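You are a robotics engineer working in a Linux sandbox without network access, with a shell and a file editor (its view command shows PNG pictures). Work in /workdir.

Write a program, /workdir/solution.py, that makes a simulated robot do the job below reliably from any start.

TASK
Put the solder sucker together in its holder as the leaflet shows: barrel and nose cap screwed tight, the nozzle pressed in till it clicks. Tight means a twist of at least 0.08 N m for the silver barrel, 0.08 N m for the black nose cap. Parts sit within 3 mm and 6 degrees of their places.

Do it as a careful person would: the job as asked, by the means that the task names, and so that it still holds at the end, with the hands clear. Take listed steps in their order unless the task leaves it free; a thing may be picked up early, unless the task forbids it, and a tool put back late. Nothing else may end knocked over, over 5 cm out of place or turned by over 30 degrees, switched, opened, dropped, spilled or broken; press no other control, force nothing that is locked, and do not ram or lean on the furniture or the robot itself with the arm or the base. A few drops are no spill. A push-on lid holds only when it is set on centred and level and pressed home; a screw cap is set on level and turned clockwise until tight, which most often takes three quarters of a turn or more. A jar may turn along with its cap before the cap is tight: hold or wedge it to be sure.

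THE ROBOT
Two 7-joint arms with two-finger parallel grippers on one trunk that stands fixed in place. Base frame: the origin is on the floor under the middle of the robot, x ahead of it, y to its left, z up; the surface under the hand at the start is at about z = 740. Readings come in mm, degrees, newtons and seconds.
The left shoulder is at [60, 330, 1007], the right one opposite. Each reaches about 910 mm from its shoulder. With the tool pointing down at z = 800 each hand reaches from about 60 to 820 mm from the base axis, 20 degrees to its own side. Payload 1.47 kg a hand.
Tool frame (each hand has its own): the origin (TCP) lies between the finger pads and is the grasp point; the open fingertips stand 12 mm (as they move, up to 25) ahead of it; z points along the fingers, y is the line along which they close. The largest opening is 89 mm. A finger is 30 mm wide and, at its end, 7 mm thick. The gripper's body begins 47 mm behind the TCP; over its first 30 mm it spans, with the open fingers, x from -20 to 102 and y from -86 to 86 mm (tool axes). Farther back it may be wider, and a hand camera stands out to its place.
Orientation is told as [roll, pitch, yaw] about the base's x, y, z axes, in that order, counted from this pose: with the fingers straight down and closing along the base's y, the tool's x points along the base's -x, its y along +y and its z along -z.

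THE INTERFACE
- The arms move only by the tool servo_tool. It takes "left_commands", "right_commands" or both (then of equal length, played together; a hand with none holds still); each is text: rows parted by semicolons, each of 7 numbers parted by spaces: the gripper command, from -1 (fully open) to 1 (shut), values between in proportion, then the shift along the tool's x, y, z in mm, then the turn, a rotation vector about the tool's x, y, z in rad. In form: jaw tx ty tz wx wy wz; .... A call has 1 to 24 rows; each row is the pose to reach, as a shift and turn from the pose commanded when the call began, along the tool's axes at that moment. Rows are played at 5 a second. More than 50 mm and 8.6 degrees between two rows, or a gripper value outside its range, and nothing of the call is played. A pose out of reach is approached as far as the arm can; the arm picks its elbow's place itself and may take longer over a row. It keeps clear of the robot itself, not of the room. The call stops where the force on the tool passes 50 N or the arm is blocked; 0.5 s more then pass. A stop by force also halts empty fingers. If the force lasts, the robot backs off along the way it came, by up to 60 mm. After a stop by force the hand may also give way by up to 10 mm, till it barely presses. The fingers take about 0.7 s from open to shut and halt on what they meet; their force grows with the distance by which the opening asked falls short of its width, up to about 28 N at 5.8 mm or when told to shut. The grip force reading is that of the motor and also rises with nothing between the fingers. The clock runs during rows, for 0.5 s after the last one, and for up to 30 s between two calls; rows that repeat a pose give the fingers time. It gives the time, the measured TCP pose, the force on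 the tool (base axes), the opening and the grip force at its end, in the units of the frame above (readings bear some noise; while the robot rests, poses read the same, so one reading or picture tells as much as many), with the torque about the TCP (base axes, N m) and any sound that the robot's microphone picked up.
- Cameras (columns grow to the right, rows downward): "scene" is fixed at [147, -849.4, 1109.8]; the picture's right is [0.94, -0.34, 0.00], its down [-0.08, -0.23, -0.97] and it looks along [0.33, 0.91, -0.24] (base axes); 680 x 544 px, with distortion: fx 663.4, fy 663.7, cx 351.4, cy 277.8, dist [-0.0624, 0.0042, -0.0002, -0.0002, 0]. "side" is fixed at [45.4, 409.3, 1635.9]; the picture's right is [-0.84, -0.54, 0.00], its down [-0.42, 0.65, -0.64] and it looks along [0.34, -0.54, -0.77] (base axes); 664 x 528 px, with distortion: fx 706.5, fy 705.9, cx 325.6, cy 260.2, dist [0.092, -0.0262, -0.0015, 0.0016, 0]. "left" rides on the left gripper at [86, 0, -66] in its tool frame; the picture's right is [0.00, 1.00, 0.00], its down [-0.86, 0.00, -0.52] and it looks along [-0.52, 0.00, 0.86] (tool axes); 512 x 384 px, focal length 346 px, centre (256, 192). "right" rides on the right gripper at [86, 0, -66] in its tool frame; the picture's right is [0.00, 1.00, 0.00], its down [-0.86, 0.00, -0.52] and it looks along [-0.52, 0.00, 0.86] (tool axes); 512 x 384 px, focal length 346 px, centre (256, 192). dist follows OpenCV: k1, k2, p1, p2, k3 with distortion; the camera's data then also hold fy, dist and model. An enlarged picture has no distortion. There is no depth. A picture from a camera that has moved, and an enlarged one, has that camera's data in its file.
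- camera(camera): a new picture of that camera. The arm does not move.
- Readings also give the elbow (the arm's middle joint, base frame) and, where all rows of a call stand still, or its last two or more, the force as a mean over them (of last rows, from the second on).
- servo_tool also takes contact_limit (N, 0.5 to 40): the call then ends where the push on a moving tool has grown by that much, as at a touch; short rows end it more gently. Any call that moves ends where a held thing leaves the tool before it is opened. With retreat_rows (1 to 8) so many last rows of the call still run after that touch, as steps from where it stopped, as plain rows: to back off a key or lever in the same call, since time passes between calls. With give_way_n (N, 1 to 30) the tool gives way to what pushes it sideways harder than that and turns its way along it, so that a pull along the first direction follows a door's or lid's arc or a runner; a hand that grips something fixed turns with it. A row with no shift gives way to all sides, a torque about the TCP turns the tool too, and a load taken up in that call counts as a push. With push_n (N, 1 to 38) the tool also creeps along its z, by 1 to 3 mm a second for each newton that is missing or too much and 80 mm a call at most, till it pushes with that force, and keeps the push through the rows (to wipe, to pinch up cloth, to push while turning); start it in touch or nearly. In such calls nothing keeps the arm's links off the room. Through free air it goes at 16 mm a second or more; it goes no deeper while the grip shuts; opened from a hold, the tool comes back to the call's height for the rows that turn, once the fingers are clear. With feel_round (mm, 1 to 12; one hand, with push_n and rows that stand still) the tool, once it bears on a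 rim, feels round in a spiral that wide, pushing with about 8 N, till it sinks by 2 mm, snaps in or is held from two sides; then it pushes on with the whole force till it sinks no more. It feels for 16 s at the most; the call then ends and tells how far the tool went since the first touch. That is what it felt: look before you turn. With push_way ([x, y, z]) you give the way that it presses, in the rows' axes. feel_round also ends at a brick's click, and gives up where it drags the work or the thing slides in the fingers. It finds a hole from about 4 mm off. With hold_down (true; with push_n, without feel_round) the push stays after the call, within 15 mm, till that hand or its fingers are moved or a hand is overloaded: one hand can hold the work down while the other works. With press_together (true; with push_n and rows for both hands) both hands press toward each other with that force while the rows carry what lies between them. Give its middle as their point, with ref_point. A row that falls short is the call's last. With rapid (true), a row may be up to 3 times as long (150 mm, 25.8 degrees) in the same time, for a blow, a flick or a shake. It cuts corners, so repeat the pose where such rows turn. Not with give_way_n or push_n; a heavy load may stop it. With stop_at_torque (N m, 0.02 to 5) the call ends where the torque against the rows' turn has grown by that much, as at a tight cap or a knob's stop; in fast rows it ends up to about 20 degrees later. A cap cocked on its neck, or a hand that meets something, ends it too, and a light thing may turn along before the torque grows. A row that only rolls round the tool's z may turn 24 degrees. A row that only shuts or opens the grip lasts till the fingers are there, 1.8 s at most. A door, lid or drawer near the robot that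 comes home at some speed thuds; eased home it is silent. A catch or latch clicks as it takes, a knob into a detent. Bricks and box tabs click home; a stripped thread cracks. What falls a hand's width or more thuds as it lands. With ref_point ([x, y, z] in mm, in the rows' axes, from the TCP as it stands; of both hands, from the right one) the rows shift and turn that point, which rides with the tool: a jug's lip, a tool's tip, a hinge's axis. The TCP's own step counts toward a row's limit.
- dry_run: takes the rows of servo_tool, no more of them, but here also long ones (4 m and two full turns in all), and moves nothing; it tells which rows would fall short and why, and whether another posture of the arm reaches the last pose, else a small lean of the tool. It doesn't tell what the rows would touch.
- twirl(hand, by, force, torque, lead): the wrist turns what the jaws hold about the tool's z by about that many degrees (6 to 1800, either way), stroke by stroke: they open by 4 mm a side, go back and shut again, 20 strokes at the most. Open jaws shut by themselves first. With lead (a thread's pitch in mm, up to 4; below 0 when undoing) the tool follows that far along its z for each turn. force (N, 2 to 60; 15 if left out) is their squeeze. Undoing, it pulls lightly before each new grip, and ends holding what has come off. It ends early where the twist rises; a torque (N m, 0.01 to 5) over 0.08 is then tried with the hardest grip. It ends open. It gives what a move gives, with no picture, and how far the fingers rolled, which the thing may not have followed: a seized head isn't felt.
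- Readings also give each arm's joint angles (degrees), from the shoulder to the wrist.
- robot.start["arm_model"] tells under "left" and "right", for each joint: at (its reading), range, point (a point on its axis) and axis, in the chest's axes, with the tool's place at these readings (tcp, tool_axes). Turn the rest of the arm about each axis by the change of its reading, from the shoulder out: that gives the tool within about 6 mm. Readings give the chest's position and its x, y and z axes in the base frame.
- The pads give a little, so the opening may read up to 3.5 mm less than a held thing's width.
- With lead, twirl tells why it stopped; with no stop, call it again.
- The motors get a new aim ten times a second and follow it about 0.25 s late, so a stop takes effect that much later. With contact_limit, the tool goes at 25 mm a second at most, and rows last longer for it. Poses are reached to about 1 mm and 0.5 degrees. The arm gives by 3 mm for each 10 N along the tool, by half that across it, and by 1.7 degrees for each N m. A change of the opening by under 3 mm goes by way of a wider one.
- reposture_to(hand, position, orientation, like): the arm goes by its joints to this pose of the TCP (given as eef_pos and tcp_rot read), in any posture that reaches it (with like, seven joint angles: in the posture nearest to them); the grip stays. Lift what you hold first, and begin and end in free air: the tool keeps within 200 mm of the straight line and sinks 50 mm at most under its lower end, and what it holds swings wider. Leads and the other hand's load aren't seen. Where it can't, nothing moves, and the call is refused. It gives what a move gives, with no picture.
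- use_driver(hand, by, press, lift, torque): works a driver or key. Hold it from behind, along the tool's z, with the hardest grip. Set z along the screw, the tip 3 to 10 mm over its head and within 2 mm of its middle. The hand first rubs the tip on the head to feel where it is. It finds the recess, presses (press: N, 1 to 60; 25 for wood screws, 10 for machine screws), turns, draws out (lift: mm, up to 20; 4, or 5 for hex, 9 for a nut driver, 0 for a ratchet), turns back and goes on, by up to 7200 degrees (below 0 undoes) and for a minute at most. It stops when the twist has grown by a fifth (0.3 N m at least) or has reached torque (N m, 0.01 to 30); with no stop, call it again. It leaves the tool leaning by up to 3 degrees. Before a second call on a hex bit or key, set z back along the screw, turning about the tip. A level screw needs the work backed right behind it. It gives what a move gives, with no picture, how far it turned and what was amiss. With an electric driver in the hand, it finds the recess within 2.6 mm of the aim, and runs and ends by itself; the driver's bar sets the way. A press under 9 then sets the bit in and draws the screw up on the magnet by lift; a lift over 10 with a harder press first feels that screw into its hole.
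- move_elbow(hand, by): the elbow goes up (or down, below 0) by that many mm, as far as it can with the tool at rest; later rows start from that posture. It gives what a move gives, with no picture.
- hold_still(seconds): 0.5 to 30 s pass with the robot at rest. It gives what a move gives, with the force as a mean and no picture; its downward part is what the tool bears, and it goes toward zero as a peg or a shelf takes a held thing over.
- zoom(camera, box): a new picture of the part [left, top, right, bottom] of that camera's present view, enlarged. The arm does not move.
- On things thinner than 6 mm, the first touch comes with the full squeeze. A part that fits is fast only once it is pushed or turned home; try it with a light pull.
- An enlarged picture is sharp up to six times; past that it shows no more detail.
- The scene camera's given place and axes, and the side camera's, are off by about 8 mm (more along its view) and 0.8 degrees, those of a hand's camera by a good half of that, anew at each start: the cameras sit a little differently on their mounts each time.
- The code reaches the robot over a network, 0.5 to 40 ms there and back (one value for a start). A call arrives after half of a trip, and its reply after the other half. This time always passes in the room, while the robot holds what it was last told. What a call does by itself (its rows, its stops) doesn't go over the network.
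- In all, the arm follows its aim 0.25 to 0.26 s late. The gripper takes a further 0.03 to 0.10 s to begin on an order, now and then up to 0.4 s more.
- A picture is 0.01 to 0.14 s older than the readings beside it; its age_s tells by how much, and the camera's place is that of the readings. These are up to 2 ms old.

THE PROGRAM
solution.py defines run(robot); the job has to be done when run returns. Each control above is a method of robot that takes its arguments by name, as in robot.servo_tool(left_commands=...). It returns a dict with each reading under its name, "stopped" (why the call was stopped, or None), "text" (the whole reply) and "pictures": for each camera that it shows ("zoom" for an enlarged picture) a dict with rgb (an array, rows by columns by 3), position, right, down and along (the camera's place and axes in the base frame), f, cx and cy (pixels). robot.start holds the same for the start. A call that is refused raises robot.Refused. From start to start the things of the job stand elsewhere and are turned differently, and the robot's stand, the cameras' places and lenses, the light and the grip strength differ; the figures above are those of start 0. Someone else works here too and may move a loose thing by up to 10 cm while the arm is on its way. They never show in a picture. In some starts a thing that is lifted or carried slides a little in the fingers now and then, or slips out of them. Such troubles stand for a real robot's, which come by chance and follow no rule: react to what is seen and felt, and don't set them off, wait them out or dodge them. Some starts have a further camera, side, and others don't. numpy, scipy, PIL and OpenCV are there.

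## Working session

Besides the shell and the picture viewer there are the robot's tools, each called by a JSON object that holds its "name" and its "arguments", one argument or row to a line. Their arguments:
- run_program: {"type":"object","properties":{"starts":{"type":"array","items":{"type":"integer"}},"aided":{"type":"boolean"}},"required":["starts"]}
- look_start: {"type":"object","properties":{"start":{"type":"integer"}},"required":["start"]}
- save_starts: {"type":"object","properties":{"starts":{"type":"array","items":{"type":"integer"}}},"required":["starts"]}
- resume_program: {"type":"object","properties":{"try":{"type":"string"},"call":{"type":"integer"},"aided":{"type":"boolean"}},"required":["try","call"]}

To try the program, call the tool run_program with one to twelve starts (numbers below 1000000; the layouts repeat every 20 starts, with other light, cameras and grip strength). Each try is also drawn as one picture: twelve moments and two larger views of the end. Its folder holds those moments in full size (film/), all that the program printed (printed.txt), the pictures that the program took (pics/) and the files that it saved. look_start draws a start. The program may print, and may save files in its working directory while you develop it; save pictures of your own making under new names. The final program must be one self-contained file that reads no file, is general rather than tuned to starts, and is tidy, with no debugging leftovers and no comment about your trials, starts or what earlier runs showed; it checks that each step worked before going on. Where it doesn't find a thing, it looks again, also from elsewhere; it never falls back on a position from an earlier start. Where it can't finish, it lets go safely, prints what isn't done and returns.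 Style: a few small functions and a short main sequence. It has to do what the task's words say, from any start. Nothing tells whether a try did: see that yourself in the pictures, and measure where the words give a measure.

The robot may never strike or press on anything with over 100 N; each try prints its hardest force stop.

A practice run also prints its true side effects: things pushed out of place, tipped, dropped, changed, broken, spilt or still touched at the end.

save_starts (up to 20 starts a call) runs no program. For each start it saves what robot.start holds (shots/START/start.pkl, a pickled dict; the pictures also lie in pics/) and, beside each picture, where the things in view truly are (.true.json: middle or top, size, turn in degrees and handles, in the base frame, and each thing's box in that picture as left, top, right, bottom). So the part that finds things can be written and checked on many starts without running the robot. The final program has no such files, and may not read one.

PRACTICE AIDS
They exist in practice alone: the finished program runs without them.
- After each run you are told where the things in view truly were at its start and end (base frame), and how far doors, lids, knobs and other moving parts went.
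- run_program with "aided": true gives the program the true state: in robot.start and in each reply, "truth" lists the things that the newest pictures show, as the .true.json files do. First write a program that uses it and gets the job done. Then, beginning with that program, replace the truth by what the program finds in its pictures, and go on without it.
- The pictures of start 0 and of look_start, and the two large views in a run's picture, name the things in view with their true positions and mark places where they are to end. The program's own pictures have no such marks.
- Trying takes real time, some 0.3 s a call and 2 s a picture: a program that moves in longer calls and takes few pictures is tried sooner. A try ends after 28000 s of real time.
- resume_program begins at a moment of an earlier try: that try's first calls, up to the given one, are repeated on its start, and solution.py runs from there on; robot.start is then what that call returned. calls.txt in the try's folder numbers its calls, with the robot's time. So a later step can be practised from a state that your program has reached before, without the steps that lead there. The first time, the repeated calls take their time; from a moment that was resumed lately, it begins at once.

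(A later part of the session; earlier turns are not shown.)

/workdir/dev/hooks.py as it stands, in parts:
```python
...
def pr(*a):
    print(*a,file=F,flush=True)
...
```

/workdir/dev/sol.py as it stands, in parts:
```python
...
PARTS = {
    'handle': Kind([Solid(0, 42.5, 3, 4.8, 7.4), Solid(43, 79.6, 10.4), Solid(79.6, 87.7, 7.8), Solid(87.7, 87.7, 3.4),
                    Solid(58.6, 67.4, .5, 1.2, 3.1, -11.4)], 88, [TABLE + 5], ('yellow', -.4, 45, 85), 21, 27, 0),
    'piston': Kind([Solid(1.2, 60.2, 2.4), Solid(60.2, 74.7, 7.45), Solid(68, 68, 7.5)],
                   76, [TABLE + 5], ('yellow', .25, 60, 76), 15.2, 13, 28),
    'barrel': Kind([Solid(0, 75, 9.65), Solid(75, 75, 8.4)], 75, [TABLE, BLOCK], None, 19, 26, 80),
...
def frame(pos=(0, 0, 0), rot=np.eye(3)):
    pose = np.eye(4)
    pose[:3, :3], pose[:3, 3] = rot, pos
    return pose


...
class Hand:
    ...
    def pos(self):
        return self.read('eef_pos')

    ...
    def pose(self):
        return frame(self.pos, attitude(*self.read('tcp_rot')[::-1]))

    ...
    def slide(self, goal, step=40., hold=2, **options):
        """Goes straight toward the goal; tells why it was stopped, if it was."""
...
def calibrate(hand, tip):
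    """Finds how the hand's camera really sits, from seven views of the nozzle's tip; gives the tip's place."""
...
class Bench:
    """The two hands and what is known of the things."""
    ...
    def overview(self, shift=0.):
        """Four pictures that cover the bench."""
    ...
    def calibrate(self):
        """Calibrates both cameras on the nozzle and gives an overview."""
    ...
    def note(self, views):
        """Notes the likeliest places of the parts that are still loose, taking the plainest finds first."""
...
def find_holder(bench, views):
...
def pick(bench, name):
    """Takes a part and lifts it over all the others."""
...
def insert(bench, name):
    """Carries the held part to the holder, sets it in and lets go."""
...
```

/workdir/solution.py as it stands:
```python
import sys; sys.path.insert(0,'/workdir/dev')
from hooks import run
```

{"name": "run_program", "arguments": {
  "starts": [110,120,121,122,124,125,126,127]
}}

```text
start 110: the program ran to its end; ended at 871 s after 509 calls; force stops 0; side effects: none; picture: runs/023_start110/film.png
truly, at the start (base frame, mm): blue sucker handle middle [512.0, 18.0, 789.0], turned -108.0 degrees; brass piston middle [541.0, 103.0, 783.0], turned -108.0 degrees; steel spring middle [346.0, 87.0, 760.0], turned 62.0 degrees; yellow filter middle [458.0, 83.0, 771.0], turned 141.0 degrees; silver barrel middle [268.0, 64.0, 777.0], turned -149.0 degrees; black nose cap middle [419.0, 96.0, 774.0], turned -108.0 degrees; white nozzle middle [405.0, 50.0, 774.0], turned -108.0 degrees; sucker parts block middle [475.0, 78.0, 753.0], turned -108.0 degrees; leaflet middle [710.0, -149.0, 873.0], turned -89.0 degrees; yellow taped transformer middle [325.0, -390.0, 754.0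], turned -84.0 degrees; silver heat sink middle [445.0, -390.0, 750.0], turned -95.0 degrees
truly, at the end (base frame, mm): blue sucker handle middle [434.0, -100.0, 792.0], turned -91.0 degrees; brass piston middle [435.0, -100.0, 814.0], turned -108.0 degrees; steel spring middle [435.0, -101.0, 872.0], turned 77.0 degrees; yellow filter middle [435.0, -100.0, 897.0], turned 155.0 degrees; silver barrel middle [435.0, -100.0, 866.0], turned -150.0 degrees; black nose cap middle [435.0, -100.0, 903.0], turned -137.0 degrees; white nozzle middle [435.0, -100.0, 919.0], turned -95.0 degrees; silver heat sink middle [445.0, -390.0, 750.0], turned -95.0 degrees; yellow taped transformer middle [325.0, -390.0, 754.0], turned -84.0 degrees; brown flat box left side middle [401.0, -476.0, 741.0], turned to 0.0 degrees (shut 90.0, open 0.0); brown flat box left back ear middle [493.0, -476.0, 741.0], turned to 0.0 degrees (shut 90.0, open 0.0); brown flat box left front ear middle [307.0, -476.0, 741.0], turned to -0.0 degrees (shut 90.0, open 0.0); brown flat box left lid wing middle [583.0, -486.0, 741.0], turned to 0.0 degrees (shut 90.0, open 0.0); brown flat box middle [402.0, -590.0, 741.0], turned -90.0 degrees; brown flat box back wall middle [493.0, -590.0, 741.0], turned to -0.0 degrees (shut 90.0, open 0.0); brown flat box front wall middle [310.0, -590.0, 741.0], turned to -0.0 degrees (shut 90.0, open 0.0)
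truly, parts that move: brown flat box left side turns from 90 (shut) to 0 (open) degrees: 0 at the start, 0 to 0 on the way, 0 at the end; brown flat box left back ear turns from 90 (shut) to 0 (open) degrees: 0 at the start, 0 to 0 on the way, 0 at the end; brown flat box left front ear turns from 90 (shut) to 0 (open) degrees: -0 at the start, -0 to -0 on the way, -0 at the end; brown flat box left lid wing turns from 90 (shut) to 0 (open) degrees: 0 at the start, 0 to 0 on the way, 0 at the end; brown flat box back wall turns from 90 (shut) to 0 (open) degrees: -0 at the start, -0 to -0 on the way, -0 at the end; brown flat box front wall turns from 90 (shut) to 0 (open) degrees: -0 at the start, -0 to -0 on the way, -0 at the end

start 120: the program ran to its end; ended at 879 s after 505 calls; force stops 0; side effects: none; picture: runs/023_start120/film.png
truly, at the start (base frame, mm): blue sucker handle middle [377.0, 0.0, 789.0], turned -115.0 degrees; brass piston middle [416.0, 81.0, 783.0], turned -115.0 degrees; steel spring middle [564.0, 129.0, 760.0], turned -52.0 degrees; yellow filter middle [329.0, 5.0, 771.0], turned 112.0 degrees; silver barrel middle [546.0, 8.0, 777.0], turned -5.0 degrees; black nose cap middle [307.0, 70.0, 774.0], turned -177.0 degrees; white nozzle middle [274.0, 46.0, 774.0], turned -115.0 degrees; sucker parts block middle [347.0, 65.0, 753.0], turned -115.0 degrees; yellow taped transformer middle [325.0, -390.0, 754.0], turned -84.0 degrees; silver heat sink middle [445.0, -390.0, 750.0], turned -95.0 degrees
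truly, at the end (base frame, mm): blue sucker handle middle [433.0, -100.0, 792.0], turned -91.0 degrees; brass piston middle [435.0, -100.0, 814.0], turned -118.0 degrees; steel spring middle [434.0, -99.0, 872.0], turned -27.0 degrees; yellow filter middle [435.0, -99.0, 897.0], turned 115.0 degrees; silver barrel middle [435.0, -100.0, 866.0], turned -6.0 degrees; black nose cap middle [435.0, -100.0, 903.0], turned 166.0 degrees; white nozzle middle [435.0, -100.0, 919.0], turned -116.0 degrees; silver heat sink middle [445.0, -390.0, 750.0], turned -95.0 degrees; yellow taped transformer middle [325.0, -390.0, 754.0], turned -84.0 degrees; brown flat box left side middle [401.0, -476.0, 741.0], turned to 0.0 degrees (shut 90.0, open 0.0); brown flat box left back ear middle [493.0, -476.0, 741.0], turned to 0.0 degrees (shut 90.0, open 0.0); brown flat box left front ear middle [307.0, -476.0, 741.0], turned to -0.0 degrees (shut 90.0, open 0.0); brown flat box left lid wing middle [583.0, -486.0, 741.0], turned to 0.0 degrees (shut 90.0, open 0.0); brown flat box middle [402.0, -590.0, 741.0], turned -90.0 degrees; brown flat box back wall middle [493.0, -590.0, 741.0], turned to -0.0 degrees (shut 90.0, open 0.0); brown flat box front wall middle [310.0, -590.0, 741.0], turned to -0.0 degrees (shut 90.0, open 0.0)
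truly, parts that move: brown flat box left back ear turns from 90 (shut) to 0 (open) degrees: 0 at the start, 0 to 0 on the way, 0 at the end; brown flat box left lid wing turns from 90 (shut) to 0 (open) degrees: 0 at the start, 0 to 0 on the way, 0 at the end; brown flat box left side turns from 90 (shut) to 0 (open) degrees: 0 at the start, 0 to 0 on the way, 0 at the end; brown flat box left front ear turns from 90 (shut) to 0 (open) degrees: -0 at the start, -0 to -0 on the way, -0 at the end; brown flat box lid turns from 90 (shut) to 0 (open) degrees: -0 at the start, -0 to -0 on the way, -0 at the end; brown flat box lid flap turns from 90 (shut) to 0 (open) degrees: 0 at the start, 0 to 0 on the way, 0 at the end; brown flat box back wall turns from 90 (shut) to 0 (open) degrees: -0 at the start, -0 to -0 on the way, -0 at the end; brown flat box front wall turns from 90 (shut) to 0 (open) degrees: -0 at the start, -0 to -0 on the way, -0 at the end

start 121: the program ran to its end; ended at 902 s after 503 calls; force stops 0; side effects: none; picture: runs/023_start121/film.png
truly, at the start (base frame, mm): blue sucker handle middle [485.0, 59.0, 789.0], turned -99.0 degrees; brass piston middle [500.0, 148.0, 783.0], turned -99.0 degrees; steel spring middle [362.0, -85.0, 760.0], turned 89.0 degrees; yellow filter middle [388.0, 169.0, 771.0], turned -99.0 degrees; silver barrel middle [552.0, 148.0, 777.0], turned -176.0 degrees; black nose cap middle [381.0, 121.0, 774.0], turned -99.0 degrees; white nozzle middle [373.0, 74.0, 774.0], turned -99.0 degrees; sucker parts block middle [438.0, 112.0, 753.0], turned -99.0 degrees; leaflet middle [706.0, -19.0, 873.0], turned -99.0 degrees; yellow taped transformer middle [325.0, -340.0, 754.0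], turned -84.0 degrees; silver heat sink middle [445.0, -340.0, 750.0], turned -95.0 degrees
truly, at the end (base frame, mm): blue sucker handle middle [433.0, -50.0, 792.0], turned -91.0 degrees; brass piston middle [435.0, -50.0, 814.0], turned -100.0 degrees; steel spring middle [435.0, -52.0, 872.0], turned 111.0 degrees; yellow filter middle [435.0, -51.0, 897.0], turned -27.0 degrees; silver barrel middle [435.0, -50.0, 866.0], turned -177.0 degrees; black nose cap middle [435.0, -50.0, 903.0], turned -144.0 degrees; white nozzle middle [435.0, -50.0, 919.0], turned -99.0 degrees; silver heat sink middle [445.0, -340.0, 750.0], turned -95.0 degrees; yellow taped transformer middle [325.0, -340.0, 754.0], turned -84.0 degrees; brown flat box left side middle [401.0, -426.0, 741.0], turned to 0.0 degrees (shut 90.0, open 0.0); brown flat box left back ear middle [492.0, -426.0, 741.0], turned to 0.0 degrees (shut 90.0, open 0.0); brown flat box left front ear middle [307.0, -426.0, 741.0], turned to -0.0 degrees (shut 90.0, open 0.0); brown flat box left lid wing middle [582.0, -436.0, 741.0], turned to 0.0 degrees (shut 90.0, open 0.0); brown flat box middle [401.0, -540.0, 741.0], turned -90.0 degrees; brown flat box back wall middle [493.0, -540.0, 741.0], turned to -0.0 degrees (shut 90.0, open 0.0); brown flat box front wall middle [310.0, -540.0, 741.0], turned to -0.0 degrees (shut 90.0, open 0.0)
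truly, parts that move: brown flat box left side turns from 90 (shut) to 0 (open) degrees: 0 at the start, 0 to 0 on the way, 0 at the end; brown flat box left back ear turns from 90 (shut) to 0 (open) degrees: 0 at the start, 0 to 0 on the way, 0 at the end; brown flat box left front ear turns from 90 (shut) to 0 (open) degrees: -0 at the start, -0 to -0 on the way, -0 at the end; brown flat box left lid wing turns from 90 (shut) to 0 (open) degrees: 0 at the start, 0 to 0 on the way, 0 at the end; brown flat box back wall turns from 90 (shut) to 0 (open) degrees: -0 at the start, -0 to -0 on the way, -0 at the end; brown flat box front wall turns from 90 (shut) to 0 (open) degrees: -0 at the start, -0 to -0 on the way, -0 at the end

start 122: the program ran to its end; ended at 877 s after 495 calls; force stops 0; side effects: none; picture: runs/023_start122/film.png
truly, at the start (base frame, mm): blue sucker handle middle [544.0, 71.0, 789.0], turned -89.0 degrees; brass piston middle [543.0, 161.0, 783.0], turned -89.0 degrees; steel spring middle [284.0, -37.0, 760.0], turned -157.0 degrees; yellow filter middle [429.0, 162.0, 771.0], turned -89.0 degrees; silver barrel middle [554.0, -55.0, 777.0], turned -115.0 degrees; black nose cap middle [474.0, 97.0, 774.0], turned -3.0 degrees; white nozzle middle [431.0, 66.0, 774.0], turned -89.0 degrees; sucker parts block middle [488.0, 116.0, 753.0], turned -89.0 degrees; yellow taped transformer middle [375.0, -340.0, 754.0], turned -84.0 degrees; silver heat sink middle [495.0, -340.0, 750.0], turned -95.0 degrees; brown flat box left side middle [451.0, -426.0, 741.0], turned to 0.0 degrees (shut 90.0, open 0.0); brown flat box left front ear middle [357.0, -426.0, 741.0], turned to -0.0 degrees (shut 90.0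, open 0.0); brown flat box left back ear middle [543.0, -426.0, 741.0], turned to 0.0 degrees (shut 90.0, open 0.0); leaflet middle [809.0, -62.0, 873.0], turned -92.0 degrees; brown flat box left lid wing middle [633.0, -436.0, 741.0], turned to 0.0 degrees (shut 90.0, open 0.0)
truly, at the end (base frame, mm): blue sucker handle middle [483.0, -50.0, 792.0], turned -92.0 degrees; brass piston middle [484.0, -50.0, 814.0], turned -91.0 degrees; steel spring middle [485.0, -49.0, 872.0], turned -167.0 degrees; yellow filter middle [485.0, -50.0, 897.0], turned -90.0 degrees; silver barrel middle [485.0, -50.0, 866.0], turned -116.0 degrees; black nose cap middle [485.0, -50.0, 903.0], turned -5.0 degrees; white nozzle middle [485.0, -50.0, 919.0], turned -89.0 degrees; yellow taped transformer middle [375.0, -340.0, 754.0], turned -84.0 degrees; silver heat sink middle [495.0, -340.0, 750.0], turned -95.0 degrees; brown flat box left side middle [451.0, -426.0, 741.0], turned to 0.0 degrees (shut 90.0, open 0.0); brown flat box left front ear middle [357.0, -426.0, 741.0], turned to -0.0 degrees (shut 90.0, open 0.0); brown flat box left back ear middle [543.0, -426.0, 741.0], turned to 0.0 degrees (shut 90.0, open 0.0); brown flat box middle [452.0, -540.0, 741.0], turned -90.0 degrees; brown flat box front wall middle [360.0, -540.0, 741.0], turned to -0.0 degrees (shut 90.0, open 0.0); brown flat box wall top middle [334.0, -540.0, 741.0], turned to -0.0 degrees (shut 90.0, open 0.0); brown flat box back wall middle [543.0, -540.0, 741.0], turned to -0.0 degrees (shut 90.0, open 0.0)
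truly, parts that move: brown flat box left side turns from 90 (shut) to 0 (open) degrees: 0 at the start, 0 to 0 on the way, 0 at the end; brown flat box left front ear turns from 90 (shut) to 0 (open) degrees: -0 at the start, -0 to -0 on the way, -0 at the end; brown flat box left back ear turns from 90 (shut) to 0 (open) degrees: 0 at the start, 0 to 0 on the way, 0 at the end; brown flat box left lid wing turns from 90 (shut) to 0 (open) degrees: 0 at the start, 0 to 0 on the way, 0 at the end; brown flat box front wall turns from 90 (shut) to 0 (open) degrees: -0 at the start, -0 to -0 on the way, -0 at the end; brown flat box wall top turns from 90 (shut) to 0 (open) degrees: -0 at the start, -0 to -0 on the way, -0 at the end; brown flat box back wall turns from 90 (shut) to 0 (open) degrees: -0 at the start, -0 to -0 on the way, -0 at the end

start 124: the program ran to its end; ended at 951 s after 554 calls; force stops 0; side effects: none; picture: runs/023_start124/film.png
truly, at the start (base frame, mm): blue sucker handle middle [554.0, 74.0, 789.0], turned -90.0 degrees; brass piston middle [556.0, 165.0, 783.0], turned -90.0 degrees; steel spring middle [594.0, -12.0, 760.0], turned 144.0 degrees; yellow filter middle [430.0, 119.0, 771.0], turned 56.0 degrees; silver barrel middle [313.0, 8.0, 777.0], turned -176.0 degrees; black nose cap middle [513.0, 161.0, 774.0], turned -77.0 degrees; white nozzle middle [442.0, 72.0, 774.0], turned -90.0 degrees; sucker parts block middle [500.0, 120.0, 753.0], turned -90.0 degrees; yellow taped transformer middle [375.0, -340.0, 754.0], turned -84.0 degrees; silver heat sink middle [495.0, -340.0, 750.0], turned -95.0 degrees; leaflet middle [770.0, 84.0, 873.0], turned -89.0 degrees; brown flat box left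 side middle [451.0, -426.0, 741.0], turned to 0.0 degrees (shut 90.0, open 0.0); brown flat box left front ear middle [357.0, -426.0, 741.0], turned to -0.0 degrees (shut 90.0, open 0.0); brown flat box left back ear middle [543.0, -426.0, 741.0], turned to 0.0 degrees (shut 90.0, open 0.0); brown flat box left lid wing middle [633.0, -436.0, 741.0], turned to 0.0 degrees (shut 90.0, open 0.0)
truly, at the end (base frame, mm): blue sucker handle middle [483.0, -50.0, 792.0], turned -91.0 degrees; brass piston middle [485.0, -49.0, 814.0], turned -91.0 degrees; steel spring middle [485.0, -49.0, 872.0], turned 170.0 degrees; yellow filter middle [485.0, -49.0, 897.0], turned -156.0 degrees; silver barrel middle [485.0, -50.0, 866.0], turned -170.0 degrees; black nose cap middle [485.0, -50.0, 903.0], turned -78.0 degrees; white nozzle middle [485.0, -50.0, 919.0], turned -90.0 degrees; yellow taped transformer middle [375.0, -340.0, 754.0], turned -84.0 degrees; silver heat sink middle [495.0, -340.0, 750.0], turned -95.0 degrees; brown flat box left side middle [451.0, -426.0, 741.0], turned to 0.0 degrees (shut 90.0, open 0.0); brown flat box left front ear middle [357.0, -426.0, 741.0], turned to -0.0 degrees (shut 90.0, open 0.0); brown flat box left back ear middle [543.0, -426.0, 741.0], turned to 0.0 degrees (shut 90.0, open 0.0); brown flat box middle [452.0, -540.0, 741.0], turned -90.0 degrees; brown flat box front wall middle [360.0, -540.0, 741.0], turned to -0.0 degrees (shut 90.0, open 0.0); brown flat box wall top middle [334.0, -540.0, 741.0], turned to -0.0 degrees (shut 90.0, open 0.0); brown flat box back wall middle [543.0, -540.0, 741.0], turned to -0.0 degrees (shut 90.0, open 0.0)
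truly, parts that move: brown flat box left side turns from 90 (shut) to 0 (open) degrees: 0 at the start, 0 to 0 on the way, 0 at the end; brown flat box left front ear turns from 90 (shut) to 0 (open) degrees: -0 at the start, -0 to -0 on the way, -0 at the end; brown flat box left back ear turns from 90 (shut) to 0 (open) degrees: 0 at the start, 0 to 0 on the way, 0 at the end; brown flat box left lid wing turns from 90 (shut) to 0 (open) degrees: 0 at the start, 0 to 0 on the way, 0 at the end; brown flat box front wall turns from 90 (shut) to 0 (open) degrees: -0 at the start, -0 to -0 on the way, -0 at the end; brown flat box wall top turns from 90 (shut) to 0 (open) degrees: -0 at the start, -0 to -0 on the way, -0 at the end; brown flat box back wall turns from 90 (shut) to 0 (open) degrees: -0 at the start, -0 to -0 on the way, -0 at the end
A try at the filter failed: the right hand did not get to [486. -50. 960.]: stopped in row 7 (right hand): the held thing left the tool; the commanded pose is now the measured one

start 125: the program ran to its end; ended at 931 s after 527 calls; force stops 0; side effects: none; picture: runs/023_start125/film.png
truly, at the start (base frame, mm): blue sucker handle middle [513.0, 30.0, 789.0], turned -106.0 degrees; brass piston middle [539.0, 116.0, 783.0], turned -106.0 degrees; steel spring middle [561.0, -64.0, 760.0], turned -165.0 degrees; yellow filter middle [422.0, 163.0, 771.0], turned 164.0 degrees; silver barrel middle [680.0, 63.0, 777.0], turned -53.0 degrees; black nose cap middle [538.0, 70.0, 774.0], turned -18.0 degrees; white nozzle middle [404.0, 59.0, 774.0], turned -106.0 degrees; sucker parts block middle [473.0, 89.0, 753.0], turned -106.0 degrees; yellow taped transformer middle [425.0,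 -390.0, 754.0], turned -84.0 degrees; silver heat sink middle [545.0, -390.0, 750.0], turned -95.0 degrees; leaflet middle [827.0, -122.0, 873.0], turned -84.0 degrees; brown flat box left side middle [501.0, -476.0, 741.0], turned to 0.0 degrees (shut 90.0, open 0.0)
truly, at the end (base frame, mm): blue sucker handle middle [533.0, -100.0, 792.0], turned -92.0 degrees; brass piston middle [534.0, -100.0, 814.0], turned -107.0 degrees; steel spring middle [535.0, -98.0, 872.0], turned -59.0 degrees; yellow filter middle [535.0, -99.0, 897.0], turned 167.0 degrees; silver barrel middle [535.0, -100.0, 866.0], turned -54.0 degrees; black nose cap middle [535.0, -100.0, 903.0], turned -15.0 degrees; white nozzle middle [535.0, -100.0, 920.0], turned -106.0 degrees; yellow taped transformer middle [425.0, -390.0, 754.0], turned -84.0 degrees; silver heat sink middle [545.0, -390.0, 750.0], turned -95.0 degrees; brown flat box left front ear middle [407.0, -476.0, 741.0], turned to -0.0 degrees (shut 90.0, open 0.0); brown flat box left side middle [501.0, -476.0, 741.0], turned to 0.0 degrees (shut 90.0, open 0.0); brown flat box left back ear middle [593.0, -476.0, 741.0], turned to 0.0 degrees (shut 90.0, open 0.0); brown flat box front wall middle [410.0, -590.0, 741.0], turned to -0.0 degrees (shut 90.0, open 0.0); brown flat box wall top middle [384.0, -590.0, 741.0], turned to -0.0 degrees (shut 90.0, open 0.0); brown flat box inner wall middle [358.0, -590.0, 741.0], turned to 0.0 degrees (shut 90.0, open 0.0); brown flat box middle [502.0, -590.0, 741.0], turned -90.0 degrees
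truly, parts that move: brown flat box left side turns from 90 (shut) to 0 (open) degrees: 0 at the start, 0 to 0 on the way, 0 at the end; brown flat box left back ear turns from 90 (shut) to 0 (open) degrees: 0 at the start, 0 to 0 on the way, 0 at the end; brown flat box left lid wing turns from 90 (shut) to 0 (open) degrees: 0 at the start, 0 to 0 on the way, 0 at the end; brown flat box left front ear turns from 90 (shut) to 0 (open) degrees: -0 at the start, -0 to -0 on the way, -0 at the end; brown flat box back wall turns from 90 (shut) to 0 (open) degrees: -0 at the start, -0 to -0 on the way, -0 at the end; brown flat box right side turns from 90 (shut) to 0 (open) degrees: 0 at the start, 0 to 0 on the way, 0 at the end; brown flat box front wall turns from 90 (shut) to 0 (open) degrees: -0 at the start, -0 to -0 on the way, -0 at the end; brown flat box wall top turns from 90 (shut) to 0 (open) degrees: -0 at the start, -0 to -0 on the way, -0 at the end

start 126: the program ran to its end; ended at 1016 s after 594 calls; force stops 0; side effects: none; picture: runs/023_start126/film.png
truly, at the start (base frame, mm): blue sucker handle middle [550.0, 69.0, 789.0], turned -87.0 degrees; brass piston middle [546.0, 160.0, 783.0], turned -87.0 degrees; steel spring middle [304.0, -14.0, 760.0], turned 129.0 degrees; yellow filter middle [503.0, 170.0, 771.0], turned -75.0 degrees; silver barrel middle [645.0, -95.0, 777.0], turned -87.0 degrees; black nose cap middle [472.0, 91.0, 774.0], turned -13.0 degrees; white nozzle middle [438.0, 61.0, 774.0], turned -87.0 degrees; sucker parts block middle [493.0, 112.0, 753.0], turned -87.0 degrees; silver heat sink middle [495.0, -340.0, 750.0], turned -95.0 degrees; yellow taped transformer middle [375.0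, -340.0, 754.0], turned -84.0 degrees; brown flat box left side middle [451.0, -426.0, 741.0], turned to 0.0 degrees (shut 90.0, open 0.0); brown flat box left front ear middle [357.0, -426.0, 741.0], turned to -0.0 degrees (shut 90.0, open 0.0); brown flat box left back ear middle [543.0, -426.0, 741.0], turned to 0.0 degrees (shut 90.0, open 0.0); brown flat box left lid wing middle [633.0, -436.0, 741.0], turned to 0.0 degrees (shut 90.0, open 0.0); brown flat box middle [452.0, -540.0, 741.0], turned -90.0 degrees; leaflet middle [812.0, -49.0, 873.0], turned -89.0 degrees
truly, at the end (base frame, mm): blue sucker handle middle [484.0, -50.0, 792.0], turned -90.0 degrees; brass piston middle [485.0, -50.0, 814.0], turned -85.0 degrees; steel spring middle [486.0, -50.0, 872.0], turned 139.0 degrees; yellow filter middle [485.0, -50.0, 897.0], turned -76.0 degrees; silver barrel middle [485.0, -50.0, 866.0], turned -86.0 degrees; black nose cap middle [485.0, -50.0, 903.0], turned -78.0 degrees; white nozzle middle [485.0, -50.0, 919.0], turned -86.0 degrees; yellow taped transformer middle [375.0, -340.0, 754.0], turned -84.0 degrees; silver heat sink middle [495.0, -340.0, 750.0], turned -95.0 degrees; brown flat box left side middle [451.0, -426.0, 741.0], turned to 0.0 degrees (shut 90.0, open 0.0); brown flat box left front ear middle [357.0, -426.0, 741.0], turned to -0.0 degrees (shut 90.0, open 0.0); brown flat box left back ear middle [543.0, -426.0, 741.0], turned to 0.0 degrees (shut 90.0, open 0.0); brown flat box middle [452.0, -540.0, 741.0], turned -90.0 degrees; brown flat box front wall middle [360.0, -540.0, 741.0], turned to -0.0 degrees (shut 90.0, open 0.0); brown flat box wall top middle [334.0, -540.0, 741.0], turned to -0.0 degrees (shut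 90.0, open 0.0); brown flat box back wall middle [543.0, -540.0, 741.0], turned to -0.0 degrees (shut 90.0, open 0.0)
truly, parts that move: brown flat box left side turns from 90 (shut) to 0 (open) degrees: 0 at the start, 0 to 0 on the way, 0 at the end; brown flat box left front ear turns from 90 (shut) to 0 (open) degrees: -0 at the start, -0 to -0 on the way, -0 at the end; brown flat box left back ear turns from 90 (shut) to 0 (open) degrees: 0 at the start, 0 to 0 on the way, 0 at the end; brown flat box left lid wing turns from 90 (shut) to 0 (open) degrees: 0 at the start, 0 to 0 on the way, 0 at the end; brown flat box front wall turns from 90 (shut) to 0 (open) degrees: -0 at the start, -0 to -0 on the way, -0 at the end; brown flat box wall top turns from 90 (shut) to 0 (open) degrees: -0 at the start, -0 to -0 on the way, -0 at the end; brown flat box back wall turns from 90 (shut) to 0 (open) degrees: -0 at the start, -0 to -0 on the way, -0 at the end; brown flat box inner wall turns from 90 (shut) to 0 (open) degrees: 0 at the start, 0 to 0 on the way, 0 at the end
A try at the cap failed: the fingers closed to 0.0 mm on the cap

start 127: the program ran to its end; ended at 862 s after 485 calls; force stops 0; side effects: none; picture: runs/023_start127/film.png
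truly, at the start (base frame, mm): blue sucker handle middle [600.0, -71.0, 789.0], turned -94.0 degrees; brass piston middle [608.0, 19.0, 783.0], turned -94.0 degrees; steel spring middle [612.0, -187.0, 760.0], turned -61.0 degrees; yellow filter middle [503.0, 5.0, 771.0], turned 161.0 degrees; silver barrel middle [355.0, -174.0, 777.0], turned 27.0 degrees; black nose cap middle [546.0, 19.0, 774.0], turned 74.0 degrees; white nozzle middle [488.0, -65.0, 774.0], turned -94.0 degrees; yellow taped transformer middle [375.0, -490.0, 754.0], turned -84.0 degrees; sucker parts block middle [549.0, -21.0, 753.0], turned -94.0 degrees; silver heat sink middle [495.0, -490.0, 750.0], turned -95.0 degrees; brown flat box left front ear middle [357.0, -576.0, 741.0], turned to -0.0 degrees (shut 90.0, open 0.0); brown flat box left side middle [452.0, -576.0, 741.0], turned to 0.0 degrees (shut 90.0, open 0.0)
truly, at the end (base frame, mm): blue sucker handle middle [483.0, -200.0, 792.0], turned -91.0 degrees; brass piston middle [485.0, -199.0, 814.0], turned -92.0 degrees; steel spring middle [486.0, -200.0, 872.0], turned -30.0 degrees; yellow filter middle [486.0, -200.0, 897.0], turned 160.0 degrees; silver barrel middle [485.0, -200.0, 866.0], turned 28.0 degrees; black nose cap middle [485.0, -200.0, 903.0], turned 73.0 degrees; white nozzle middle [485.0, -200.0, 919.0], turned -109.0 degrees; yellow taped transformer middle [375.0, -490.0, 754.0], turned -84.0 degrees; silver heat sink middle [495.0, -490.0, 750.0], turned -95.0 degrees; brown flat box left side middle [452.0, -576.0, 741.0], turned to 0.0 degrees (shut 90.0, open 0.0); brown flat box left front ear middle [357.0, -576.0, 741.0], turned to -0.0 degrees (shut 90.0, open 0.0); brown flat box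 left back ear middle [543.0, -576.0, 741.0], turned to 0.0 degrees (shut 90.0, open 0.0)
truly, parts that move: brown flat box left front ear turns from 90 (shut) to 0 (open) degrees: -0 at the start, -0 to -0 on the way, -0 at the end; brown flat box left side turns from 90 (shut) to 0 (open) degrees: 0 at the start, 0 to 0 on the way, 0 at the end; brown flat box left back ear turns from 90 (shut) to 0 (open) degrees: 0 at the start, 0 to 0 on the way, 0 at the end; brown flat box left lid wing turns from 90 (shut) to 0 (open) degrees: 0 at the start, 0 to 0 on the way, 0 at the end
```

```bash
cd /workdir && cp dev/sol.py dev/sol_v5.py; grep -n -B6 -A22 "left the tool" runs/023_start124/o.txt | cut -c1-230 | head -50; echo; grep -n -B3 -A12 "A try" runs/023_start126/o.txt | cut -c1-200; grep -n "fit filter\|fit cap\|loose" runs/023_start110/o.txt | cut -c1-200
```

```text
26-  fit spring 0.38 foot [594.36 -11.91 740.08] axis [0. 0.] yaw 0.0 | moved [1.36 0.09 0.08] top [1.36 0.09 0.08] pics [31, 32]
27-  fit spring 0.33 foot [483.39 -49.97 921.47] axis [-0.65  1.07] yaw 0.3 | moved [-0.   -0.3   1.28] top [-0.32  0.37  1.28] pics [33, 34, 35]
28-  fit stack 0.42 foot [485.55 -49.69 748.65] axis [ 0.16 -0.24] yaw -0.1 | moved [-0.27  0.63  0.34] top [ 2.07 -0.39  0.32] pics [36, 37, 38]
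29-[ 1. -0.] 7.9 [0. 0. 0.]; [ 0.7 -0.1] 5.2 [-0.2 -0.1 -0.2]; [0.2 0.5] 1.9 [ 0.  -0.1  0.1]; [-0.4 -0.1] 1.7 [ 0.  -0.1  0.2]; [0.2 0.6] 0.6 [ 0.3  0.2 -0.1]; [0.  0.4] -0.3 [-0.2  0.3  0. ]; [ 0.1 -0.2] -2.1 [ 0.1 -0.1 -0.2]; [
30--0.00068569183 -1.4418938 
31-;   fit filter 0.45 foot [430.07 119.12 766.02] axis [0. 0.] yaw 0.0 | moved [ 0.57 -0.88  0.02] top [ 0.57 -0.88  0.02] pics [40, 41]
32:#341 t590.0 servo_tool right n7 {} -> [485.7, -50.9, 959.1] [0.2, -0.2, 0.0] F[-0.1, 0.0, -0.6] T[-0.02, -0.02, 0.0] gap 0.1 19.4 stopped in row 7 (right hand): the held thing left the tool; the commanded pose is now the measur
33:>> A try at the filter failed: the right hand did not get to [486. -50. 960.]: stopped in row 7 (right hand): the held thing left the tool; the commanded pose is now the measured one
34-  search filter [(0.37, 533, 2, 740), (0.14, 530, 4, 766), (0.1, 734, 252, 766), (0.08, 470, -52, 766)]
35-  search cap [(0.41, 514, 162, 766), (0.18, 516, 166, 740), (0.13, 504, 111, 766), (0.12, 722, -63, 766)]
36-  search nozzle [(0.21, 442, 72, 760), (0.11, 524, 184, 760), (0.1, 708, -120, 760), (0.09, 490, 183, 760)]
37-  loose {'filter': [533, 2, 740], 'cap': [514, 162, 766], 'nozzle': [442, 72, 760]}
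38-  fit stack 0.38 foot [484.77 -49.43 748.66] axis [ 0.16 -0.24] yaw -0.1 | moved [-0.77  0.26 -0.  ] top [-0.77  0.26 -0.  ] pics [42]
39-0.6422299 -0.01343634 
40-;   fit filter 0.52 foot [533.28   1.82 739.62] axis [0. 0.] yaw 0.0 | moved [ 0.28  0.32 -0.38] top [ 0.28  0.32 -0.38] pics [43, 44]
41-  fit filter 0.30 foot [484.88 -49.74 920.64] axis [ 0.41 -0.27] yaw -0.0 | moved [-0.39  0.28  1.09] top [-0.39  0.29  1.09] pics [45, 46, 47]
42-  fit stack 0.43 foot [485.49 -49.66 748.49] axis [ 0.16 -0.23] yaw 0.2 | moved [-0.06  0.02 -0.16] top [-0.06  0.04 -0.16] pics [48, 49, 50]
43-[0.2 0.3] 8.5 [0. 0. 0.]; [0.1 0.1] 4.2 [-0.2 -0.1  0.1]; [0.  0.1] 3.4 [-0.1 -0.  -0.1]; [0.4 0.2] 1.0 [0. 0. 0.]; [-0.3 -0.8] 0.9 [-0.4 -0.3 -0.3]; [-0.9  0.2] -0.3 [ 0.  -0.3 -0. ]; [0.1 0.3] -2.9 [0.1 0.1 0.2];   fit stack 
44-0.79987556 0.75684065 
45-;   fit cap 0.42 foot [512.96 160.86 766.12] axis [0. 0.] yaw 0.0 | moved [-0.54 -1.14  0.12] top [-0.54 -1.14  0.12] pics [52, 53]
46-  fit cap 0.49 foot [484.38 -50.6  919.62] axis [ 0.84 -0.4 ] yaw -0.5 | moved [-0.78 -0.42  0.4 ] top [-0.54 -0.45  0.4 ] pics [54, 55, 56]
47-  fit stack 0.45 foot [485.48 -49.72 748.5 ] axis [ 0.1  -0.28] yaw 0.6 | moved [-0.   -0.06  0.01] top [-0.15 -0.18  0.01] pics [57, 58, 59]
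48-[0.5 0. ] 7.7 [0. 0. 0.]; [-0.5  0.6] 4.1 [-0.1  0.1 -0.1]; [ 0.2 -0.1] 3.1 [-0.1  0.1 -0.2]; [ 0.3 -0. ] 0.1 [-0.1 -0.4 -0.6]; [-0.4  0.5] 0.1 [ 0.2 -0.1  2.1]; [0.8 0.1] -0.2 [-0.3 -0.1  5.7]; [0.3 0.6] -0.2 [-0.1  0.   7.6];
49-  fit cap 0.37 foot [485.03 -50.5  895.54] axis [-1.    0.96] yaw 0.3 | moved [-0.72 -0.06  0.04] top [-1.03  0.29  0.03] pics [60, 61]
50-  fit nozzle 0.37 foot [442.54  72.27 760.34] axis [-0.21 -0.21] yaw -0.0 | moved [1.04 0.27 0.34] top [0.94 0.16 0.34] pics [62, 63]
51-  fit nozzle 0.26 foot [485.77 -51.25 928.38] axis [ 0.51 -0.53] yaw -0.0 | moved [-0.71 -0.3   0.13] top [-0.65 -0.55  0.13] pics [64, 65, 66]
52-  fit stack 0.48 foot [485.54 -49.81 748.75] axis [-0.07 -0.23] yaw 0.3 | moved [ 0.06 -0.08  0.25] top [-0.44  0.04  0.25] pics [67, 68, 69]
53-[-0.6  0.3] 7.8 [0. 0. 0.]; [-0.4  0.6] 4.1 [0.2 0.  0.1]; [0.5 0.2] 2.1 [ 0.1  0.4 -0.1]; [0.6 0.2] 2.2 [ 0.1  0.3 -0.2]; [0.6 0.2] 2.2 [ 0.1  0.2 -0.4]; [-0.9  0.1] 0.6 [0.1 0.1 0.5]; [-0.1 -0.6] 0.9 [-0.2  0.   0.4]; [0.5 0.
54-[-0.6 -0.1] -5.9 [-0.   0.2  7.9];   fit nozzle 0.38 foot [484.96 -50.21 906.02] axis [0.24 0.49] yaw 0.9 | moved [-0.38  0.24  0.27] top [-0.23  0.6   0.27] pics [70, 71]
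55-real 771 calls 554 rss 281

34-[0.7 1.5] 8.0 [0. 0. 0.]; [-0.1  0.5] 3.8 [-0.   0.1 -0.1]; [ 0.1 -0.6] 2.8 [ 0.3  0.4 -0. ]; [1.  0.5] 3.0 [-0.3 -0.2  0.1]; [ 0.1 -0.6] 2.9 [-0.3 -0.2 -0.1]; [ 0.1 -0.5] 1.7 [ 0.5  0.1 -0.2]; [ 0
35-0.8049343 0.7710651 
36-;   fit cap 0.38 foot [472.52  90.56 766.04] axis [0. 0.] yaw 0.0 | moved [-0.48 -0.94  0.04] top [-0.48 -0.94  0.04] pics [49, 50]
37:>> A try at the cap failed: the fingers closed to 0.0 mm on the cap
38-  search cap [(0.34, 534, 142, 766), (0.19, 536, 147, 740), (0.15, 730, -126, 766), (0.13, 484, 170, 740)]
39-  search nozzle [(0.17, 438, 60, 760), (0.09, 480, 174, 760), (0.09, 731, -108, 760), (0.09, 718, -93, 760)]
40-  loose {'cap': [534, 142, 766], 'nozzle': [438, 60, 760]}
41-  fit cap 0.13 foot [485.24 -47.49 889.65] axis [-0.26 -0.31] yaw -1.9 | moved [ 0.41  2.07 -5.27] top [ 0.34  1.96 -5.27] pics [51, 52]
42-  fit cap 0.42 foot [533.95 142.72 766.27] axis [0. 0.] yaw 0.0 | moved [-0.55  0.22  0.27] top [-0.55  0.22  0.27] pics [53, 54]
43-  fit cap 0.48 foot [485.11 -48.63 919.15] axis [0.22 0.22] yaw -0.0 | moved [ 0.36  0.35 -0.32] top [ 0.42  0.41 -0.32] pics [55, 56, 57]
44-  fit stack 0.45 foot [484.85 -49.62 747.83] axis [-0.03  0.09] yaw -0.2 | moved [ 0.03  0.12 -0.1 ] top [-0.03  0.15 -0.1 ] pics [58, 59, 60]
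45-[-0.9  0.4] 8.0 [0. 0. 0.]; [-0.8  0.3] 3.8 [ 0.1 -0.1 -0.2]; [0.6 0.6] 1.4 [0.1 0.2 0. ]; [-0.3  0.3] 1.6 [0.1 0.2 0. ]; [0.5 0.6] 2.3 [ 0.  -0.1 -0.2]; [0.7 0.4] 1.4 [ 0.1  0.1 -0.2]; [0.2 0. ] 1
46-  fit cap 0.37 foot [485.52 -49.13 894.92] axis [-0.89 -0.01] yaw -0.3 | moved [0.74 0.27 0.1 ] top [0.5  0.25 0.1 ] pics [61, 62]
47-  fit nozzle 0.42 foot [438.49  60.81 760.53] axis [ 0.08 -0.22] yaw 0.0 | moved [-0.01  0.81  0.53] top [0.03 0.7  0.53] pics [63, 64]
48-  fit nozzle 0.26 foot [485.1  -47.93 926.01] axis [ 2.79 -0.09] yaw 0.0 | moved [-0.69  0.24 -0.32] top [ 0.63  0.4  -0.35] pics [65, 66, 67]
49-  fit stack 0.46 foot [485.08 -49.58 748.13] axis [0.06 0.01] yaw -0.3 | moved [0.23 0.04 0.3 ] top [ 0.48 -0.16  0.3 ] pics [68, 69, 70]
13:  loose {'handle': [514, 18, 745], 'piston': [540, 102, 745], 'barrel': [268, 64, 740], 'spring': [347, 87, 740], 'filter': [458, 84, 766], 'cap': [419, 96, 766], 'nozzle': [404, 50, 760]}
31:;   fit filter 0.46 foot [458.21  83.13 765.93] axis [0. 0.] yaw 0.0 | moved [ 0.21 -0.87 -0.07] top [ 0.21 -0.87 -0.07] pics [40, 41]
32:  fit filter 0.38 foot [435.46 -98.94 920.59] axis [0.25 0.25] yaw 0.0 | moved [0.15 0.36 0.57] top [0.16 0.37 0.57] pics [42, 43, 44]
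36:;   fit cap 0.39 foot [419.13  95.26 766.62] axis [0. 0.] yaw 0.0 | moved [ 0.13 -0.74  0.62] top [ 0.13 -0.74  0.62] pics [49, 50]
37:  fit cap 0.51 foot [ 434.02 -101.02  919.06] axis [0.35 0.23] yaw -0.0 | moved [ 0.47 -0.68 -0.56] top [ 0.53 -0.61 -0.56] pics [51, 52, 53]
40:  fit cap 0.38 foot [435.38 -99.81 895.19] axis [-0.64  1.12] yaw -0.3 | moved [0.21 0.07 0.32] top [-0.01  0.37  0.31] pics [57, 58]
```

```bash
cd /workdir && grep -n -B12 -A1 "left the tool" runs/023_start124/c.txt | cut -c1-200; echo;  grep -n -B8 -A1 "left the tool" runs/022_start110/c.txt | cut -c1-200; grep -n -A8 "gap 1[0-9]\.[0-9] [0-9]*\.[0-9]" runs/023_start110/c.txt | grep -E "\[45[0-9]\.[0-9], (7|8)" | cut -c1-200 | head -20
```

```text
250-#327 t562.3 servo_tool right n4 {} -> [429.6, -359.4, 1100.5] [-0.1, -0.2, -44.9] F[0.6, -0.5, -0.3] T[0.04, -0.03, -0.01] gap 88.9 0.0  [-103.3, 46.1, 128.7, 112.7, -34.9, 98.6, -105.2]
251-#328 t563.0 reposture_to right n1 {'position': [430.0, -360.0, 1100.0], 'orientation': [0, 0, -45]} -> [429.8, -360.0, 1100.4] [-0.2, -0.2, -44.8] F[-0.2, 0.2, 0.0] T[-0.03, 0.0, -0.02] gap 88.9 0
252-#329 t566.8 servo_tool right n15 {} -> [430.7, 120.8, 956.8] [0.2, 0.2, -60.1] F[0.4, -0.2, 0.1] T[0.0, -0.05, 0.01] gap 88.9 0.0  [-91.3, -30.7, 130.4, 88.5, 24.3, 71.8, -84.4]
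253-#331 t569.6 servo_tool right n11 {} -> [430.3, 120.3, 954.4] [0.1, 0.1, -0.3] F[0.3, 0.3, 0.3] T[0.03, -0.01, 0.02] gap 88.9 0.1  [-99.5, -26.9, 142.1, 89.1, 17.3, 69.9, -140.1]
254-#333 t572.1 servo_tool right n4 {} -> [430.3, 120.2, 954.3] [0.1, 0.1, -0.3] F[-0.1, -0.1, 0.1] T[0.01, -0.03, -0.03] gap 26.8 0.1  [-99.5, -26.9, 142.1, 89.1, 17.3, 69.9, -140.0]
255-#334 t573.6 servo_tool right n5 {} -> [429.8, 118.2, 954.3] [0.0, 0.1, 15.2] F[0.4, -0.2, 0.2] T[0.0, 0.03, -0.03] gap 26.8 0.1  [-100.5, -26.2, 143.7, 89.6, 16.2, 69.6, -154.9]
256-#335 t580.3 servo_tool right n6 {'contact_limit': 4} -> [429.8, 119.6, 810.1] [0.0, 0.1, 15.1] F[0.7, -0.3, 0.0] T[-0.02, 0.03, -0.01] gap 26.8 0.0  [-102.4, -36.6, 147.9, 99.0, 24.0, 51.4, -159.8
257-#336 t581.7 servo_tool right n3 {'contact_limit': 4} -> [430.1, 119.1, 796.4] [0.0, 0.1, 15.1] F[-0.2, -0.4, 0.5] T[0.02, 0.01, 0.02] gap 26.8 0.0  [-103.8, -37.5, 149.7, 99.5, 23.8, 49.5, -159.7]
258-#337 t583.2 servo_tool right n4 {} -> [430.1, 119.1, 796.5] [0.0, 0.1, 15.1] F[0.2, 0.0, 0.6] T[0.0, 0.0, 0.01] gap 15.0 5.9  [-103.8, -37.5, 149.7, 99.5, 23.8, 49.5, -159.7]
259-#338 t584.8 servo_tool right n4 {} -> [430.1, 119.1, 796.5] [0.0, 0.1, 15.1] F[-0.1, 0.7, 0.7] T[0.03, -0.01, 0.02] gap 15.0 21.9  [-103.8, -37.5, 149.7, 99.5, 23.8, 49.5, -159.7]
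260-#339 t586.5 servo_tool right n6 {} -> [430.6, 118.8, 824.6] [0.0, 0.1, 15.1] F[0.5, 0.5, 0.0] T[0.0, 0.0, 0.03] gap 15.0 22.2  [-102.7, -35.0, 148.0, 98.7, 22.4, 52.8, -158.9]
261-#340 t588.2 servo_tool right n6 {} -> [430.4, 119.3, 959.6] [0.0, 0.0, 15.1] F[-0.9, 0.1, 0.2] T[-0.01, 0.04, 0.05] gap 15.0 22.0  [-101.3, -26.0, 144.4, 88.7, 15.8, 70.4, -154.5]
262:#341 t590.0 servo_tool right n7 {} -> [485.7, -50.9, 959.1] [0.2, -0.2, 0.0] F[-0.1, 0.0, -0.6] T[-0.02, -0.02, 0.0] gap 0.1 19.4 stopped in row 7 (right hand): the held thing left the tool; the c
263-#342 t591.1 servo_tool right n3 {} -> [485.4, -50.5, 959.1] [0.2, -0.2, 0.0] F[-0.5, -0.1, -0.5] T[0.03, 0.0, -0.02] gap 0.1 18.9  [-103.0, -10.9, 133.2, 108.9, 9.0, 63.6, -153.3]

262-#343 t575.8 servo_tool right n3 {} -> [459.3, 83.6, 799.0] [0.1, -0.2, -14.6] F[-0.7, 1.0, 5.7] T[-0.17, 0.04, -0.02] gap 26.8 0.0  [-104.4, -37.2, 145.6, 101.5, 26.5, 49.5, -136.3]
263-#344 t576.9 servo_tool right n3 {} -> [458.7, 83.5, 799.0] [0.1, -0.3, -14.6] F[0.1, 0.9, 9.8] T[-0.21, 0.08, -0.01] gap 26.8 0.0  [-104.2, -37.1, 145.5, 101.7, 26.5, 49.4, -136.2]
264-#345 t578.0 servo_tool right n3 {} -> [459.6, 83.9, 798.8] [0.1, -0.4, -14.7] F[-0.2, 0.6, 13.0] T[-0.33, 0.07, 0.03] gap 26.8 0.2  [-104.2, -37.3, 145.5, 101.5, 26.5, 49.3, -136.2]
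265-#346 t579.1 servo_tool right n3 {} -> [458.6, 83.3, 798.9] [0.2, -0.5, -14.6] F[1.4, 2.2, 15.3] T[-0.38, 0.05, 0.03] gap 26.8 0.0  [-104.0, -37.1, 145.4, 101.8, 26.5, 49.1, -136.2]
266-#347 t580.6 servo_tool right n4 {} -> [459.5, 81.3, 798.4] [0.1, -0.4, -14.9] F[1.8, -1.7, 14.5] T[-0.21, 0.03, 0.05] gap 15.0 5.9  [-104.2, -37.1, 145.3, 101.9, 26.6, 49.1, -136.2]
267-#348 t582.1 servo_tool right n4 {} -> [459.3, 81.7, 798.4] [0.3, -0.4, -14.7] F[1.9, 0.5, 15.4] T[-0.16, 0.02, 0.02] gap 14.3 26.2  [-104.1, -37.0, 145.3, 102.1, 26.7, 48.8, -136.4]
268-#349 t583.8 servo_tool right n6 {} -> [455.5, 80.7, 815.5] [-0.1, 0.0, -14.6] F[0.2, 0.1, -0.2] T[0.01, -0.01, 0.02] gap 14.3 26.2  [-103.0, -35.1, 144.0, 102.1, 25.6, 51.3, -135.8]
269-#350 t585.1 servo_tool right n4 {} -> [459.5, 81.5, 826.9] [0.3, -0.1, -15.1] F[-0.4, -0.3, 0.4] T[0.0, 0.01, 0.0] gap 14.3 26.0  [-102.9, -34.4, 143.3, 101.3, 25.3, 52.3, -135.3]
270:#351 t586.8 servo_tool right n6 {} -> [458.3, 80.0, 962.3] [0.8, -0.4, -15.2] F[-0.8, 0.1, -0.7] T[0.02, -0.02, -0.02] gap 0.0 20.4 heard: thud stopped in row 6 (right hand): the held thing left t
271-#352 t587.9 servo_tool right n3 {} -> [458.3, 80.1, 961.9] [0.7, -0.4, -15.2] F[-0.7, -0.2, 0.1] T[-0.01, -0.02, -0.01] gap 0.0 20.7  [-101.1, -23.9, 139.7, 92.7, 16.5, 68.6, -129.7]
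277:#356 t587.4 servo_tool right n4 {} -> [457.9, 83.2, 797.1] [0.4, 0.1, -15.0] F[-0.2, 0.2, -0.2] T[0.0, 0.03, 0.0] gap 14.9 6.9  [-104.3, -37.1, 145.6, 102.0, 27.3, 49.1, -136.5]
278:#357 t589.0 servo_tool right n4 {} -> [457.9, 83.2, 797.1] [0.4, 0.1, -15.0] F[1.2, -0.8, -1.1] T[0.0, 0.0, -0.03] gap 14.9 25.3  [-104.3, -37.1, 145.6, 102.0, 27.3, 49.1, -136.5]
279:#358 t590.7 servo_tool right n6 {} -> [458.7, 83.7, 825.1] [0.1, 0.2, -15.0] F[-0.2, -0.8, 0.3] T[0.0, 0.01, -0.03] gap 14.9 25.7  [-103.1, -34.9, 143.6, 100.7, 25.4, 52.8, -135.2]
```

```bash
cd /workdir && cat > dev/x_drop.py <<'E'
import sys; sys.path.insert(0,'/workdir/dev')
import hooks, sol, pickle, numpy as np
from sol import *
def main(robot):
    bench=Bench(robot); views=bench.calibrate(); find_holder(bench,views); bench.note(views)
    rng=np.random.default_rng(int(bench.left.pos[0]*10))
    for name in ['nozzle','cap','filter','spring','barrel','piston','handle']:
        try:
            sol.pick(bench,name); h=bench.worker
            goal=frame([*bench.stack[:2,3],h.pos[2]],h.pose[:3,:3])
            d=(goal-h.pose)*rng.uniform(.1,.7)
            h.jaw=1-2*(PARTS[name].width+6)/89
            h.held=None
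            h.slide(h.pose+d); hooks.pr('dropped',name,h.pos,h.state['text'][-60:])
        except Trouble as t: hooks.pr(name,t)
        del bench.loose[name]
    robot.hold_still(seconds=5)
    views=bench.overview()
    T={}
    for c in ('scene','left','right'):
        o=robot.camera(camera=c)
        tr=o['truth']; tr=tr['things'] if isinstance(tr,dict) and 'things' in tr else tr
        T[c]=tr
    pickle.dump((views,bench.holder,bench.block,T),open('drop.pkl','wb'))
def run(robot): hooks.run(robot,main)
E
cp dev/x_drop.py solution.py; grep -n "truth" dev/*.py | head -8
```

```text
dev/chk.py:2:from truth import *
dev/hold.py:5:    return L,T['truth']
dev/ik.py:2:from lib import *; from truth import *
dev/t1.py:11:    return L,T['truth']
dev/t14.py:2:from truth import *
dev/t14.py:6:    d=truth(i); b=d['sucker parts block']; a=np.radians(b['yaw']+90); R=np.array([[np.cos(a),-np.sin(a)],[np.sin(a),np.cos(a)]])
dev/t15.py:3:from truth import truth
dev/t16.py:3:from truth import truth,start
```

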